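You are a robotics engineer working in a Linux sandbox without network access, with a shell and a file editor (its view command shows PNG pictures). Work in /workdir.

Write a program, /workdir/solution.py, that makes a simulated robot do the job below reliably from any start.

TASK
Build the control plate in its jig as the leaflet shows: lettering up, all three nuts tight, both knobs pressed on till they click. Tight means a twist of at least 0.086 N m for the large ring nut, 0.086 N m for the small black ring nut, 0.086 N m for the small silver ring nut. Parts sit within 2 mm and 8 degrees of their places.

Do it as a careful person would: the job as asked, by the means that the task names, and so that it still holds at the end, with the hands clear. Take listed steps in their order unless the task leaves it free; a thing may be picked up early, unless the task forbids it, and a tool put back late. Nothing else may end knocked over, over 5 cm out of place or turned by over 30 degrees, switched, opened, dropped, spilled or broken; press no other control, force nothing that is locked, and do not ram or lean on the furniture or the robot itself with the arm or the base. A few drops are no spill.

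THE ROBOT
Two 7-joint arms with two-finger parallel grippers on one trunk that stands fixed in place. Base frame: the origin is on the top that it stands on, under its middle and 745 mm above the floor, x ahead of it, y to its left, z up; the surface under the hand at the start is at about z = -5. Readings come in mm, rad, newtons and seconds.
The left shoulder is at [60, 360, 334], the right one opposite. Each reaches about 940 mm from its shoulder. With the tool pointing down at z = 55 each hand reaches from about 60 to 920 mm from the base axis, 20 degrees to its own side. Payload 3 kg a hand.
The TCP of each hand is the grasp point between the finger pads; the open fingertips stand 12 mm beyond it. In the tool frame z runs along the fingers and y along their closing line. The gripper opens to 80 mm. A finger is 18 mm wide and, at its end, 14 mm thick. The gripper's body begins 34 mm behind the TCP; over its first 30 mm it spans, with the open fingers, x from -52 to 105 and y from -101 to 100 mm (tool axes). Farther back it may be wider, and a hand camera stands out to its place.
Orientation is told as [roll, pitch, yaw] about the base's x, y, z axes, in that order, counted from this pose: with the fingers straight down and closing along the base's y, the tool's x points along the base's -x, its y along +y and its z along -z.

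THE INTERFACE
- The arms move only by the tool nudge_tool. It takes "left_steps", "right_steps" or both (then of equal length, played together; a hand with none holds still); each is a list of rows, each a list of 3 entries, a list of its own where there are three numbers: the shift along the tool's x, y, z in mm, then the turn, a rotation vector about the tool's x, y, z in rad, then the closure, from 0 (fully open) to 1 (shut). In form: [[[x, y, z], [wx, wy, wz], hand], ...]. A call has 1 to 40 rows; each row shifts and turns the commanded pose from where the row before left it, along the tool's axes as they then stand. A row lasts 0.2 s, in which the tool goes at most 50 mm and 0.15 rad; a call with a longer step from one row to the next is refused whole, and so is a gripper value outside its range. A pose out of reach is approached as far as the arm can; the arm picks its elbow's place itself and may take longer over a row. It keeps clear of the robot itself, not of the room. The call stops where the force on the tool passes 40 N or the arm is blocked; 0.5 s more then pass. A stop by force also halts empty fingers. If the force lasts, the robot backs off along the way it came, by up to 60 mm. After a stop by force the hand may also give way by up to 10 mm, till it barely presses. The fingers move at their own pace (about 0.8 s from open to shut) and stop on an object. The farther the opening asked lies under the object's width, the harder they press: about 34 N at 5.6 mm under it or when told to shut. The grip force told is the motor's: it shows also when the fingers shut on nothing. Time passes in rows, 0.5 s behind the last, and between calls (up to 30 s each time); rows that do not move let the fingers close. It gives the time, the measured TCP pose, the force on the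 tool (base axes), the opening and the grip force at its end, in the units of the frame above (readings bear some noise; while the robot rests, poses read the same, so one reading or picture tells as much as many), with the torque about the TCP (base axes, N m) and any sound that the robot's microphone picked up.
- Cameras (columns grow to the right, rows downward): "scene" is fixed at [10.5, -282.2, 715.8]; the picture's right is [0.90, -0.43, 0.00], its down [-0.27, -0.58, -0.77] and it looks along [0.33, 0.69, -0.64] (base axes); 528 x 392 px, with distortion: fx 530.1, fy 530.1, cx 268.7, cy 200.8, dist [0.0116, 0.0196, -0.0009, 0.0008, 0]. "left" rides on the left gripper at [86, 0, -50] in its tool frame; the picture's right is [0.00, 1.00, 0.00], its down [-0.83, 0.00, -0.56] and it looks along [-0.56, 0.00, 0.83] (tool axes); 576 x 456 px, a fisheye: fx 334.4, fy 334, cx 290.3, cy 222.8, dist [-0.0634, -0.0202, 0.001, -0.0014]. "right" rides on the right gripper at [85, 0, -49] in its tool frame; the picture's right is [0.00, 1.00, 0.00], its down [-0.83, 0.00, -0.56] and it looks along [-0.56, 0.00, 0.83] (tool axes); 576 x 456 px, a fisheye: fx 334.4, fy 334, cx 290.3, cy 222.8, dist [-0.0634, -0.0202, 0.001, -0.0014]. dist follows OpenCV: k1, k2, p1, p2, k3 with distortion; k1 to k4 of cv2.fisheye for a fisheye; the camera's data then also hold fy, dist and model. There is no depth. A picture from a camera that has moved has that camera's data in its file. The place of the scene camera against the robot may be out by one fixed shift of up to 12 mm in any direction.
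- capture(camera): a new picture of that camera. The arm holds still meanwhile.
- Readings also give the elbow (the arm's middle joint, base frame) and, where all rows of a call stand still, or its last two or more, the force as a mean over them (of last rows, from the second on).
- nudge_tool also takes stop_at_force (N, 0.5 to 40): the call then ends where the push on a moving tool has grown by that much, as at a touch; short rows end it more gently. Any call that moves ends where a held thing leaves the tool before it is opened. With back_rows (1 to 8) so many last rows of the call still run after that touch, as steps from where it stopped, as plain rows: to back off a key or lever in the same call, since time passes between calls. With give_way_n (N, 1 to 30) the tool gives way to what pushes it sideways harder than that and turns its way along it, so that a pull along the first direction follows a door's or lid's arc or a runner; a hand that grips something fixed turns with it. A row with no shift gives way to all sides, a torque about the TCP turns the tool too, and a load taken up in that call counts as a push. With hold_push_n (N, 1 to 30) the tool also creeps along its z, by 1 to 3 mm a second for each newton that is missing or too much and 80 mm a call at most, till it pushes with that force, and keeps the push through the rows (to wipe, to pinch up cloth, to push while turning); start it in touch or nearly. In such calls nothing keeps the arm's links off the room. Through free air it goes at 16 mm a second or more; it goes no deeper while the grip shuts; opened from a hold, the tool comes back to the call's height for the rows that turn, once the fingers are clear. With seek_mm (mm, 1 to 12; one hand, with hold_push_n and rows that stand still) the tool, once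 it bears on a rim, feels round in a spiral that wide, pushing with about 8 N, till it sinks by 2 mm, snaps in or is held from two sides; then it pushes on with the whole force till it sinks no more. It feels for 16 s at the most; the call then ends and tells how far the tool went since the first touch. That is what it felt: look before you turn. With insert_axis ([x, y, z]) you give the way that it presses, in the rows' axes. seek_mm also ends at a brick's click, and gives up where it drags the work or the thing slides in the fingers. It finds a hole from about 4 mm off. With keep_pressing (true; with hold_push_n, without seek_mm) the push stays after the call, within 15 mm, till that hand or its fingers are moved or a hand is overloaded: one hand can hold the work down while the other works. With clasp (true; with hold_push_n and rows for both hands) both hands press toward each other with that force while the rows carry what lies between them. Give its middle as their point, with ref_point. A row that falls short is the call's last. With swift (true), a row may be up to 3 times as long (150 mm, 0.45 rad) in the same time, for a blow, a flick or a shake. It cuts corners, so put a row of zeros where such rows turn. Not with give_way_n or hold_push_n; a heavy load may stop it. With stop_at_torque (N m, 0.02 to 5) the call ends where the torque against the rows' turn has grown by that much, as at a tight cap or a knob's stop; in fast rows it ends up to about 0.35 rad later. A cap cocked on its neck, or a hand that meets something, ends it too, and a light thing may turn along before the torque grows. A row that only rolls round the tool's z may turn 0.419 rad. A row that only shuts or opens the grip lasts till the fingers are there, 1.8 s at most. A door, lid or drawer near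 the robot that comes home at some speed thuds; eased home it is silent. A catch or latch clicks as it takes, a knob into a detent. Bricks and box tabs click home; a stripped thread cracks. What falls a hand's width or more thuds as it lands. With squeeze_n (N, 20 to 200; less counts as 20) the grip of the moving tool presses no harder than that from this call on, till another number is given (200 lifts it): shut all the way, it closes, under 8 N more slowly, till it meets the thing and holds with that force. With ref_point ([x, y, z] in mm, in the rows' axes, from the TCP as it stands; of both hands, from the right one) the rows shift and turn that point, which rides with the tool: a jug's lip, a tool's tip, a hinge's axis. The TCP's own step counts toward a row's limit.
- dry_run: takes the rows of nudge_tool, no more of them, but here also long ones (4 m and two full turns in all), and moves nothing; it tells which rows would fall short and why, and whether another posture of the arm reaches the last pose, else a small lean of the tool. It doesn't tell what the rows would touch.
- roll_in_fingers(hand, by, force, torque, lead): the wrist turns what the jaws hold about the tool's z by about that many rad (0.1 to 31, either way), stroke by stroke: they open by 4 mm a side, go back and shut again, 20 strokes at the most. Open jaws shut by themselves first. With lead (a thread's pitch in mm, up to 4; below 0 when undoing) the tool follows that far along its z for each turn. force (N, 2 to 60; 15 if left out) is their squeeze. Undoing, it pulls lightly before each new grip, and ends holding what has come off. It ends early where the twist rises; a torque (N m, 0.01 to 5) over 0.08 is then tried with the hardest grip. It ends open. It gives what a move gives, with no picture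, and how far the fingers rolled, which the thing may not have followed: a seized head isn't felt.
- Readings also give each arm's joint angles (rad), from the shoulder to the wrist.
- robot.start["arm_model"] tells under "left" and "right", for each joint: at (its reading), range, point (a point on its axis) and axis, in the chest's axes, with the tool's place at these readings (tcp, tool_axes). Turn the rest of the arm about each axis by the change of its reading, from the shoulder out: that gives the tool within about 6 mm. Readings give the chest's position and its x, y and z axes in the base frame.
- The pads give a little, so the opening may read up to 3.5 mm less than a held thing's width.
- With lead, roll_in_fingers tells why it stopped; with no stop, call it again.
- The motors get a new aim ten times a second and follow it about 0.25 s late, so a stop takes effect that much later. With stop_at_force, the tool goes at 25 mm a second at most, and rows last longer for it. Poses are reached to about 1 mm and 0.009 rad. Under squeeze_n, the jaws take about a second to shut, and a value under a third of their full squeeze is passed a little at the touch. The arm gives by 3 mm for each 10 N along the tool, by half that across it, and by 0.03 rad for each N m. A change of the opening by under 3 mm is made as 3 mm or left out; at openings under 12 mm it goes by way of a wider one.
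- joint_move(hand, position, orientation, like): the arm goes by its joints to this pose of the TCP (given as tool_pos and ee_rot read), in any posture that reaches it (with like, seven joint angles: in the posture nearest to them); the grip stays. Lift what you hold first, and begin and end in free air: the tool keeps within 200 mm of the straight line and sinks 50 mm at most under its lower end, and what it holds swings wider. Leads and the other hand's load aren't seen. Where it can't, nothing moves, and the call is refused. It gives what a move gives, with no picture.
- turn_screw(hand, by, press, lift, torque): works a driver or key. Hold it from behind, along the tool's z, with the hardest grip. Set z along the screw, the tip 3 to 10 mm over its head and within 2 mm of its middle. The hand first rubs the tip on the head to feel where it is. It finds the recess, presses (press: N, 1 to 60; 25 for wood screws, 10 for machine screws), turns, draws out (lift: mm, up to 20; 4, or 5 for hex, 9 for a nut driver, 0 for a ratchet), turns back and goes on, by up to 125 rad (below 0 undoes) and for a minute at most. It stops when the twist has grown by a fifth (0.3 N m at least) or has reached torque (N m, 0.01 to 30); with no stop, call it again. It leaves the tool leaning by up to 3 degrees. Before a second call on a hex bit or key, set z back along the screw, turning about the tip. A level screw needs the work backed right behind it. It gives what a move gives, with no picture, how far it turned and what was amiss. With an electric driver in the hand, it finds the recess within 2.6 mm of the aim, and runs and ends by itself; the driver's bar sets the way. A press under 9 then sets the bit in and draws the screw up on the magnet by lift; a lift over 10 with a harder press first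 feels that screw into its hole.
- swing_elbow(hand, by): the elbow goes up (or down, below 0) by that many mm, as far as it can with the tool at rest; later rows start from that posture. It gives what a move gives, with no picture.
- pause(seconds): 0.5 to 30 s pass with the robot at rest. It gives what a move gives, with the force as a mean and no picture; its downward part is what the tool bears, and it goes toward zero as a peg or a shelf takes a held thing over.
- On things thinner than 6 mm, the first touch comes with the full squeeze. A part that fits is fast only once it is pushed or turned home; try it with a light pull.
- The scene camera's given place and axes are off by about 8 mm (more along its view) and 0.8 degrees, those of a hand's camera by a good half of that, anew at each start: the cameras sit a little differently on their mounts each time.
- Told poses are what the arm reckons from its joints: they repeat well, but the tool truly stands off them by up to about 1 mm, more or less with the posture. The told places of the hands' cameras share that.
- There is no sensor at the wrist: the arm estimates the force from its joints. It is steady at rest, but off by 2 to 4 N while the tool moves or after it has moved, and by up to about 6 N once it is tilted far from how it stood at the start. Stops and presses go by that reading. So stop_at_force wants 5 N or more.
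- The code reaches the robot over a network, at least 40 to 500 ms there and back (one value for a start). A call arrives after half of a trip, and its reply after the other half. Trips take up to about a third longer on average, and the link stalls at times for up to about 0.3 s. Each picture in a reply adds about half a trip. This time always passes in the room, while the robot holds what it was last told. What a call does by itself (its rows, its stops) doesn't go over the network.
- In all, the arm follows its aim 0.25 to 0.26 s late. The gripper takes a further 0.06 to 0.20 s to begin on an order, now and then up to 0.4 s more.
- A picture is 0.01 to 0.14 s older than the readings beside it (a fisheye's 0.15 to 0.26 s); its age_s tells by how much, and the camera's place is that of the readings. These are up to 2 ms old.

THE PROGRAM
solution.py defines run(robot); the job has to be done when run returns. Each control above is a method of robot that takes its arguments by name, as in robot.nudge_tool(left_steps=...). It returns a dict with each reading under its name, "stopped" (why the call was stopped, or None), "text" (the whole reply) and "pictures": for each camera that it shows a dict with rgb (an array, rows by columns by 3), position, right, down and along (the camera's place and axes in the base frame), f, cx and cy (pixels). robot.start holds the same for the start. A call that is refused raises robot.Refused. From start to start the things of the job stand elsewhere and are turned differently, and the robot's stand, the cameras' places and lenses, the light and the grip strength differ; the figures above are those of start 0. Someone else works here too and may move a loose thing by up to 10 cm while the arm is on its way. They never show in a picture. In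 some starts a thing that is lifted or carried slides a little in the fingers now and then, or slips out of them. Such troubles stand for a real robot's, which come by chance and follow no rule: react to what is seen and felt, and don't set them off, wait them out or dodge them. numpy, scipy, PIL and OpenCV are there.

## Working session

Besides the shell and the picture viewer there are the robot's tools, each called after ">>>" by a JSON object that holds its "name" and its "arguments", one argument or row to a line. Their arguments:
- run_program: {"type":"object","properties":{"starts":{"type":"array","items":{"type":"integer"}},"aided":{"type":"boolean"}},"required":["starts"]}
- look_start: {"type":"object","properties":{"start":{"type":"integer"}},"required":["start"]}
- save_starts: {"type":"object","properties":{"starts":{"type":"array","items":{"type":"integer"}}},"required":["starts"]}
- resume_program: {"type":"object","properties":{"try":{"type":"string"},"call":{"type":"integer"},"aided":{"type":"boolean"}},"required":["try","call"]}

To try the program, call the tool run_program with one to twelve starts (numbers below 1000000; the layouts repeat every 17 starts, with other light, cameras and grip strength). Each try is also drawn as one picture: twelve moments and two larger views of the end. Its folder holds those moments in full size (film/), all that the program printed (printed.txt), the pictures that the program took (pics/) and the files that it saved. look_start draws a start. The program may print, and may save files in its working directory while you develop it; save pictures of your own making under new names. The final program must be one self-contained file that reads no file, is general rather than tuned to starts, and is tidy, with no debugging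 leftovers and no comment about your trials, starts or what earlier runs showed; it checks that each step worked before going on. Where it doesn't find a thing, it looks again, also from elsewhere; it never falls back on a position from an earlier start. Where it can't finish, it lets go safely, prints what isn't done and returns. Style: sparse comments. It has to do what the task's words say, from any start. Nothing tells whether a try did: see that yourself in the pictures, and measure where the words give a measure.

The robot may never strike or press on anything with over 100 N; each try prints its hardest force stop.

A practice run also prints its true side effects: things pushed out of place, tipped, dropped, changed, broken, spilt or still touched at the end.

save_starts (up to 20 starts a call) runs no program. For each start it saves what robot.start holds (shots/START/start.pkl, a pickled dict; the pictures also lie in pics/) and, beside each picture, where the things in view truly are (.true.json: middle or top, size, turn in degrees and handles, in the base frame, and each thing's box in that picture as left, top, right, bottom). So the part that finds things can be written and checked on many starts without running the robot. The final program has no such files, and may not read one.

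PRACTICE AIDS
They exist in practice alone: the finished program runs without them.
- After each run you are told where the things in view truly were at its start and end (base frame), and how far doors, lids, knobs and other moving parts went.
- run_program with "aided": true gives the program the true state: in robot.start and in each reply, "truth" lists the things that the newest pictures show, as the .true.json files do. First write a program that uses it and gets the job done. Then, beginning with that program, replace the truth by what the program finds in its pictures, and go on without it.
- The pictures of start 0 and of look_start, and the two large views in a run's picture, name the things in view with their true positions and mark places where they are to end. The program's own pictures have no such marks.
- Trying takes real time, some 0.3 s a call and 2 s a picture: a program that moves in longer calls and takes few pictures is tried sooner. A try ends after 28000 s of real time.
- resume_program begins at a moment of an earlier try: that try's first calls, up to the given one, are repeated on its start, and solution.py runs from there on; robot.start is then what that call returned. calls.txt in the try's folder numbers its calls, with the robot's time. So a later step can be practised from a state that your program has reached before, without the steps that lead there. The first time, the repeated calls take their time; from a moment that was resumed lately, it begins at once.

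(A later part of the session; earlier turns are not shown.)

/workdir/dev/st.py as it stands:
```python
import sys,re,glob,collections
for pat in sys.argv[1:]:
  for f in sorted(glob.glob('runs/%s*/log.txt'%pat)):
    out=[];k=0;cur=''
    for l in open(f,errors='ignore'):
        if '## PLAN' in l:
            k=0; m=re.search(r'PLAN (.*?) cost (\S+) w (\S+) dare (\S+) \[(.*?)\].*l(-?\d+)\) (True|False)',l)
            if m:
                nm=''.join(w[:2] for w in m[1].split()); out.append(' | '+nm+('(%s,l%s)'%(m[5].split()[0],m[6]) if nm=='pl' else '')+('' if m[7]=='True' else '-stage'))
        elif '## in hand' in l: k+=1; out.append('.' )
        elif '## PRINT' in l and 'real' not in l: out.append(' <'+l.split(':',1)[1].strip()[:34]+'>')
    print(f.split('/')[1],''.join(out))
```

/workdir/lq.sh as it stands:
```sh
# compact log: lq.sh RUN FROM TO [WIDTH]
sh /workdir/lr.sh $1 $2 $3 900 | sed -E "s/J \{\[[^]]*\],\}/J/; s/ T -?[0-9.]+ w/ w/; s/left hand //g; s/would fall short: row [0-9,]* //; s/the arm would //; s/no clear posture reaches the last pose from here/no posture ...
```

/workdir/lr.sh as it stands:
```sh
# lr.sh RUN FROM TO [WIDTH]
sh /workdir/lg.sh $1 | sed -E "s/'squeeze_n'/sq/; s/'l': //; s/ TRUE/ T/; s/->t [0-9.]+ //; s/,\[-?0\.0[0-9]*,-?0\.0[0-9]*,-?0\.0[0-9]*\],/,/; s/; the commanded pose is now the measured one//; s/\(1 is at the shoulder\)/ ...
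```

```bash
cd /workdir; python3 dev/st.py 034; sh lq.sh 034_start39 150 184 260
```

```text
034_start19  | tosw <a part slipped in the fingers.> | tosw <the toggle switch is not where it > | tosw <the toggle switch is not where it > | tosw. <the toggle switch did not stay whe> | blpo <a part slipped in the fingers.> | blpo. | grpo. | pl(0.,l-0). | lanu. | blnu. | sinu. | blkn. | crkn.
034_start20  | tosw. | blpo <the blue pot is not where it was.> | blpo.. | grpo. | pl(0.,l-0).. | lanu. | blnu. | sinu. | blkn <a part slipped in the fingers.> | blkn. | crkn.
034_start27  | tosw. | blpo. | grpo. | pl(0.,l0). | lanu. | blnu. | sinu. <a straight move fell short.> | blkn. | crkn.
034_start28  | tosw. | blpo.. | grpo. | pl(0.,l-0).. | lanu. | blnu. | sinu. | blkn. | crkn.
034_start29  | tosw. | blpo. | grpo. | pl(0.,l-0). | lanu <a part slipped in the fingers.> <the hand cannot get at the large n>
034_start33  | tosw. | blpo. | grpo. | pl(0.,l0).. | lanu. | blnu. | sinu. | blkn. | crkn.
034_start34  | tosw. | blpo. | grpo. | pl(0.,l0).. | lanu. | blnu. | sinu. | blkn. | crkn.
034_start39  | tosw-stage. | tosw <the arm finds no way to [235. 434.> | tosw. | blpo <the arm was stopped.> | blpo <the arm was stopped.> | blpo <the arm was stopped.> | blpo <the arm was stopped.> | blpo <the arm was stopped.> | blpo <the arm was stopped.> | blpo <the arm was stopped.> | blpo <the arm was stopped.> | blpo <a straight move is out of reach.> | blpo.. | grpo-stage. | grpo-stage. <a straight move is out of reach.> | grpo-stage. | grpo. | pl(65.,l-20).. <a straight move is out of reach.> | pl(65.,l20). | lanu-stage. | lanu-stage. | lanu-stage. | lanu-stage. | lanu. | blnu-stage. | blnu-stage. | blnu. | sinu <a straight move is out of reach.> | sinu <a straight move fell short.> | sinu.. |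 blkn.. <a straight move is out of reach.> | crkn.
151 N {sf: 12,(10,[11.3,35.3,-2.0],[-0.024,0.001,-0.137],1.0)} p [229.0,469.9,74.9] [0.002,-0.173,3.121] F [-0.3,0.5,0.7] w 16.2 29.5 q [1.9,-0.34,-2.18,2.78,2.35,-0.47,0.46]
153 N {sf: 12,(10,[6.1,36.6,-1.0],[-0.024,-0.0,-0.135],1.0)} p [235.9,433.0,74.6] [0.002,-0.175,-3.025] F [0.0,0.1,0.9] w 16.2 30.6 q [2.02,-0.33,-2.18,2.78,2.45,-0.44,0.62]
155 N {sf: 12,(3,[1.8,-0.1,9.4],1.0)} p [236.0,432.9,65.5] [0.002,-0.175,-3.025] F [-0.3,0.0,0.9] w 16.2 29.8 q [2.08,-0.36,-2.23,2.78,2.4,-0.42,0.69]
   ## in hand toggle switch [-0.1,0.1,-0.0,0.0,0.0,0.1] [(0.59),(0.59),(0.47),(0.57)]
   ## jig [0.2,0.3,0.3,0.0,-0.0,-0.2] 0.89
158 N {sf: 12,(1,[0.8,0.1,1.6],1.0)} p [237.1,432.8,63.7] [0.002,-0.174,-3.023] F [-0.6,0.8,0.7] w 16.2 30.0 q [2.1,-0.36,-2.24,2.78,2.38,-0.42,0.7]
160 N {sf: 6,(1,[0.0,-0.1,1.0],1.0)} p [237.0,432.7,62.5] [0.002,-0.174,-3.023] F [-0.8,0.0,1.6] w 16.2 29.6 q [2.11,-0.36,-2.25,2.78,2.38,-0.42,0.71]
162 N {sf: 6,(2,[0.2,-0.2,1.9],1.0)} p [236.4,433.2,60.6] [0.002,-0.175,-3.032] F [-0.5,-0.2,1.0] w 16.2 29.7 q [2.12,-0.37,-2.26,2.78,2.36,-0.41,0.72]
164 N {sf: 6,(16,[3.4,0.0,18.7],1.0)} p [236.7,432.9,50.0] [0.002,-0.175,-3.032] F [0.0,0.7,1.9] w 16.2 30.3 q [2.19,-0.39,-2.32,2.79,2.29,-0.39,0.8] TOUCH 12
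   ## put toggle switch [0.2,-0.0,0.4,-0.1,0.0,-0.2]
165 N {sq: 200,(2,[0,0,0],[0,0,0],0.63)} p [236.6,433.0,50.0] [0.002,-0.175,-3.032] F [-0.3,0.8,1.4] w 29.2 0.2 q [2.19,-0.39,-2.32,2.79,2.29,-0.39,0.8]
167 N {sf: 12,(12,[-0.0,-0.0,-44.6],0.63)} p [243.6,433.9,93.8] [0.0,-0.175,-3.032] F [-1.0,-0.1,-0.2] w 29.2 0.2 q [1.87,-0.31,-2.04,2.75,2.52,-0.51,0.53]
   ## jig [0.4,0.7,0.2,0.0,-0.0,-0.1] 0.95
   ## over_seat toggle switch score 0.63 proud 0.7
   ## seen toggle switch c168 0.63 [236.6 433.   23.2] yaw -84.2 tilt 0.2
   ## BUILT toggle switch
   ## PLAN blue pot cost 5.0 w 17.6 dare 0 [-0.  1. 28.] (321 273 41 y-26 l-10) (243 382 50 y-173 l-10) True [ 0.  0. 10.] tilt 0
170 N {sf: 12,(3,[-2.1,0.0,-11.7],0.63)} p [243.9,434.2,105.8] [0.0,-0.175,-3.032] F [-0.2,-0.7,-0.7] w 29.2 0.1 q [1.78,-0.28,-1.96,2.74,2.59,-0.54,0.45]
171 J p [435.9,630.7,216.6] [-0.611,0.105,2.627] F [-0.4,0.1,-0.4] w 29.2 0.0 q [1.51,-0.1,-1.79,2.58,1.56,-0.43,0.67]
172 J p [592.4,650.3,378.8] [-0.968,-0.325,1.996] F [-1.1,0.8,0.4] w 29.2 0.1 q [1.27,0.12,-1.64,2.42,0.61,-0.28,0.84]
173 J p [635.8,560.7,378.9] [-0.991,-0.314,1.831] F [-7.9,-4.0,3.6] w 28.8 0.0 q [1.36,0.1,-1.61,2.44,0.42,-0.31,1.0] stops so far: 1,the hardest at 137 N stopped (left hand): the force on the tool passed its limit at 137 N (the readings are from after the sto
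   ## PRINT Trying again: the arm was stopped.
   ## PLAN blue pot cost 5.0 w 17.6 dare 0 [-0.  1. 28.] (321 273 41 y-26 l-10) (243 382 50 y-173 l-10) True [ 0.  0. 10.] tilt 0
174 J p [637.0,554.7,380.6] [-1.007,-0.335,1.81] F [-12.4,-2.9,4.9] w 28.8 0.0 q [1.37,0.09,-1.6,2.44,0.42,-0.34,0.97] stops so far: 2,the hardest at 137 N stopped (left hand): the force on the tool passed its limit at 52 N (the readings are from after the sto
   ## PRINT Trying again: the arm was stopped.
   ## PLAN blue pot cost 5.0 w 17.6 dare 0 [-0.  1. 28.] (321 273 41 y-26 l-10) (243 382 50 y-173 l-10) True [ 0.  0. 10.] tilt 0
175 J p [639.7,546.2,380.8] [-1.023,-0.339,1.785] F [-10.3,-3.7,2.1] w 24.8 0.0 q [1.35,0.06,-1.57,2.45,0.4,-0.37,0.96] stops so far: 3,the hardest at 137 N stopped (left hand): the force on the tool passed its limit at 45 N (the readings are from after the st
   ## PRINT Trying again: the arm was stopped.
   ## PLAN blue pot cost 5.0 w 17.6 dare 0 [-0.  1. 28.] (321 273 41 y-26 l-10) (243 382 50 y-173 l-10) True [ 0.  0. 10.] tilt 0
176 J p [641.6,539.1,382.1] [-1.035,-0.341,1.766] F [-8.9,-0.9,3.4] w 22.3 0.0 q [1.35,0.04,-1.55,2.45,0.4,-0.39,0.94] stops so far: 4,the hardest at 137 N stopped (left hand): the force on the tool passed its limit at 44 N (the readings are from after the sto
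   ## PRINT Trying again: the arm was stopped.
   ## PLAN blue pot cost 5.0 w 17.6 dare 0 [-0.  1. 28.] (321 273 41 y-26 l-10) (243 382 50 y-173 l-10) True [ 0.  0. 10.] tilt 0
177 J p [643.9,531.8,383.7] [-1.051,-0.34,1.745] F [-7.7,-0.1,-0.4] w 18.7 0.2 q [1.33,0.02,-1.52,2.46,0.36,-0.41,0.94] stops so far: 5,the hardest at 137 N stopped (left hand): the force on the tool passed its limit at 43 N (the readings are from after the st
   ## PRINT Trying again: the arm was stopped.
   ## PLAN blue pot cost 5.0 w 17.6 dare 0 [-0.  1. 28.] (321 273 41 y-26 l-10) (243 382 50 y-173 l-10) True [ 0.  0. 10.] tilt 0
178 J p [648.1,512.6,387.0] [-1.071,-0.349,1.704] F [-1.3,-0.4,-0.4] w 13.3 0.0 q [1.31,-0.02,-1.47,2.46,0.36,-0.44,0.91] stops so far: 6,the hardest at 137 N stopped (left hand): the force on the tool passed its limit at 56 N (the readings are from after the 
   ## PRINT Trying again: the arm was stopped.
   ## PLAN blue pot cost 5.0 w 17.6 dare 0 [-0.  1. 28.] (321 273 41 y-26 l-10) (243 382 50 y-173 l-10) True [ 0.  0. 10.] tilt 0
179 J p [651.2,493.4,390.4] [-1.101,-0.351,1.658] F [0.8,0.2,1.3] w 10.4 0.0 q [1.31,-0.04,-1.45,2.48,0.27,-0.48,0.95] stops so far: 7,the hardest at 137 N stopped (left hand): the force on the tool passed its limit at 50 N (the readings are from after the sto
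   ## PRINT Trying again: the arm was stopped.
   ## PLAN blue pot cost 5.0 w 17.6 dare 0 [-0.  1. 28.] (321 273 41 y-26 l-10) (243 382 50 y-173 l-10) True [ 0.  0. 10.] tilt 0
180 J p [655.0,466.3,394.5] [-1.127,-0.353,1.594] F [-4.4,1.2,0.1] w 10.1 0.2 q [1.31,-0.07,-1.42,2.49,0.18,-0.5,0.99] stops so far: 8,the hardest at 137 N stopped (left hand): the force on the tool passed its limit at 43 N (the readings are from after the sto
   ## PRINT Trying again: the arm was stopped.
   ## PLAN blue pot cost 5.0 w 17.6 dare 0 [-0.  1. 28.] (321 273 41 y-26 l-10) (243 382 50 y-173 l-10) True [ 0.  0. 10.] tilt 0
181 J p [523.4,68.6,370.7] [-1.038,-0.412,0.496] F [1.4,0.2,1.1] w 9.4 0.1 q [1.28,-0.1,-1.0,2.54,-0.98,-0.54,1.65] stops so far: 8,the hardest at 137 N
182 J p [423.9,133.0,205.1] [-0.457,-0.386,-0.025] F [-0.1,-0.4,1.3] w 9.4 0.1 q [1.21,0.01,-1.04,2.64,-1.68,-0.4,1.84] stops so far: 8,the hardest at 137 N
183 J p [330.0,271.2,105.4] [0.003,-0.178,-0.45] F [0.2,0.0,1.6] w 9.4 0.0 q [1.37,0.13,-1.31,2.75,-2.34,-0.26,2.0] stops so far: 8,the hardest at 137 N
184 N {sq: 200,(2,[0,0,0],[0,0,0],0.62)} p [329.9,271.1,105.5] [0.003,-0.178,-0.45] F [0.3,-0.8,1.6] w 30.6 0.1 q [1.37,0.13,-1.31,2.75,-2.35,-0.26,2.01] stops so far: 8,the hardest at 137 N
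```

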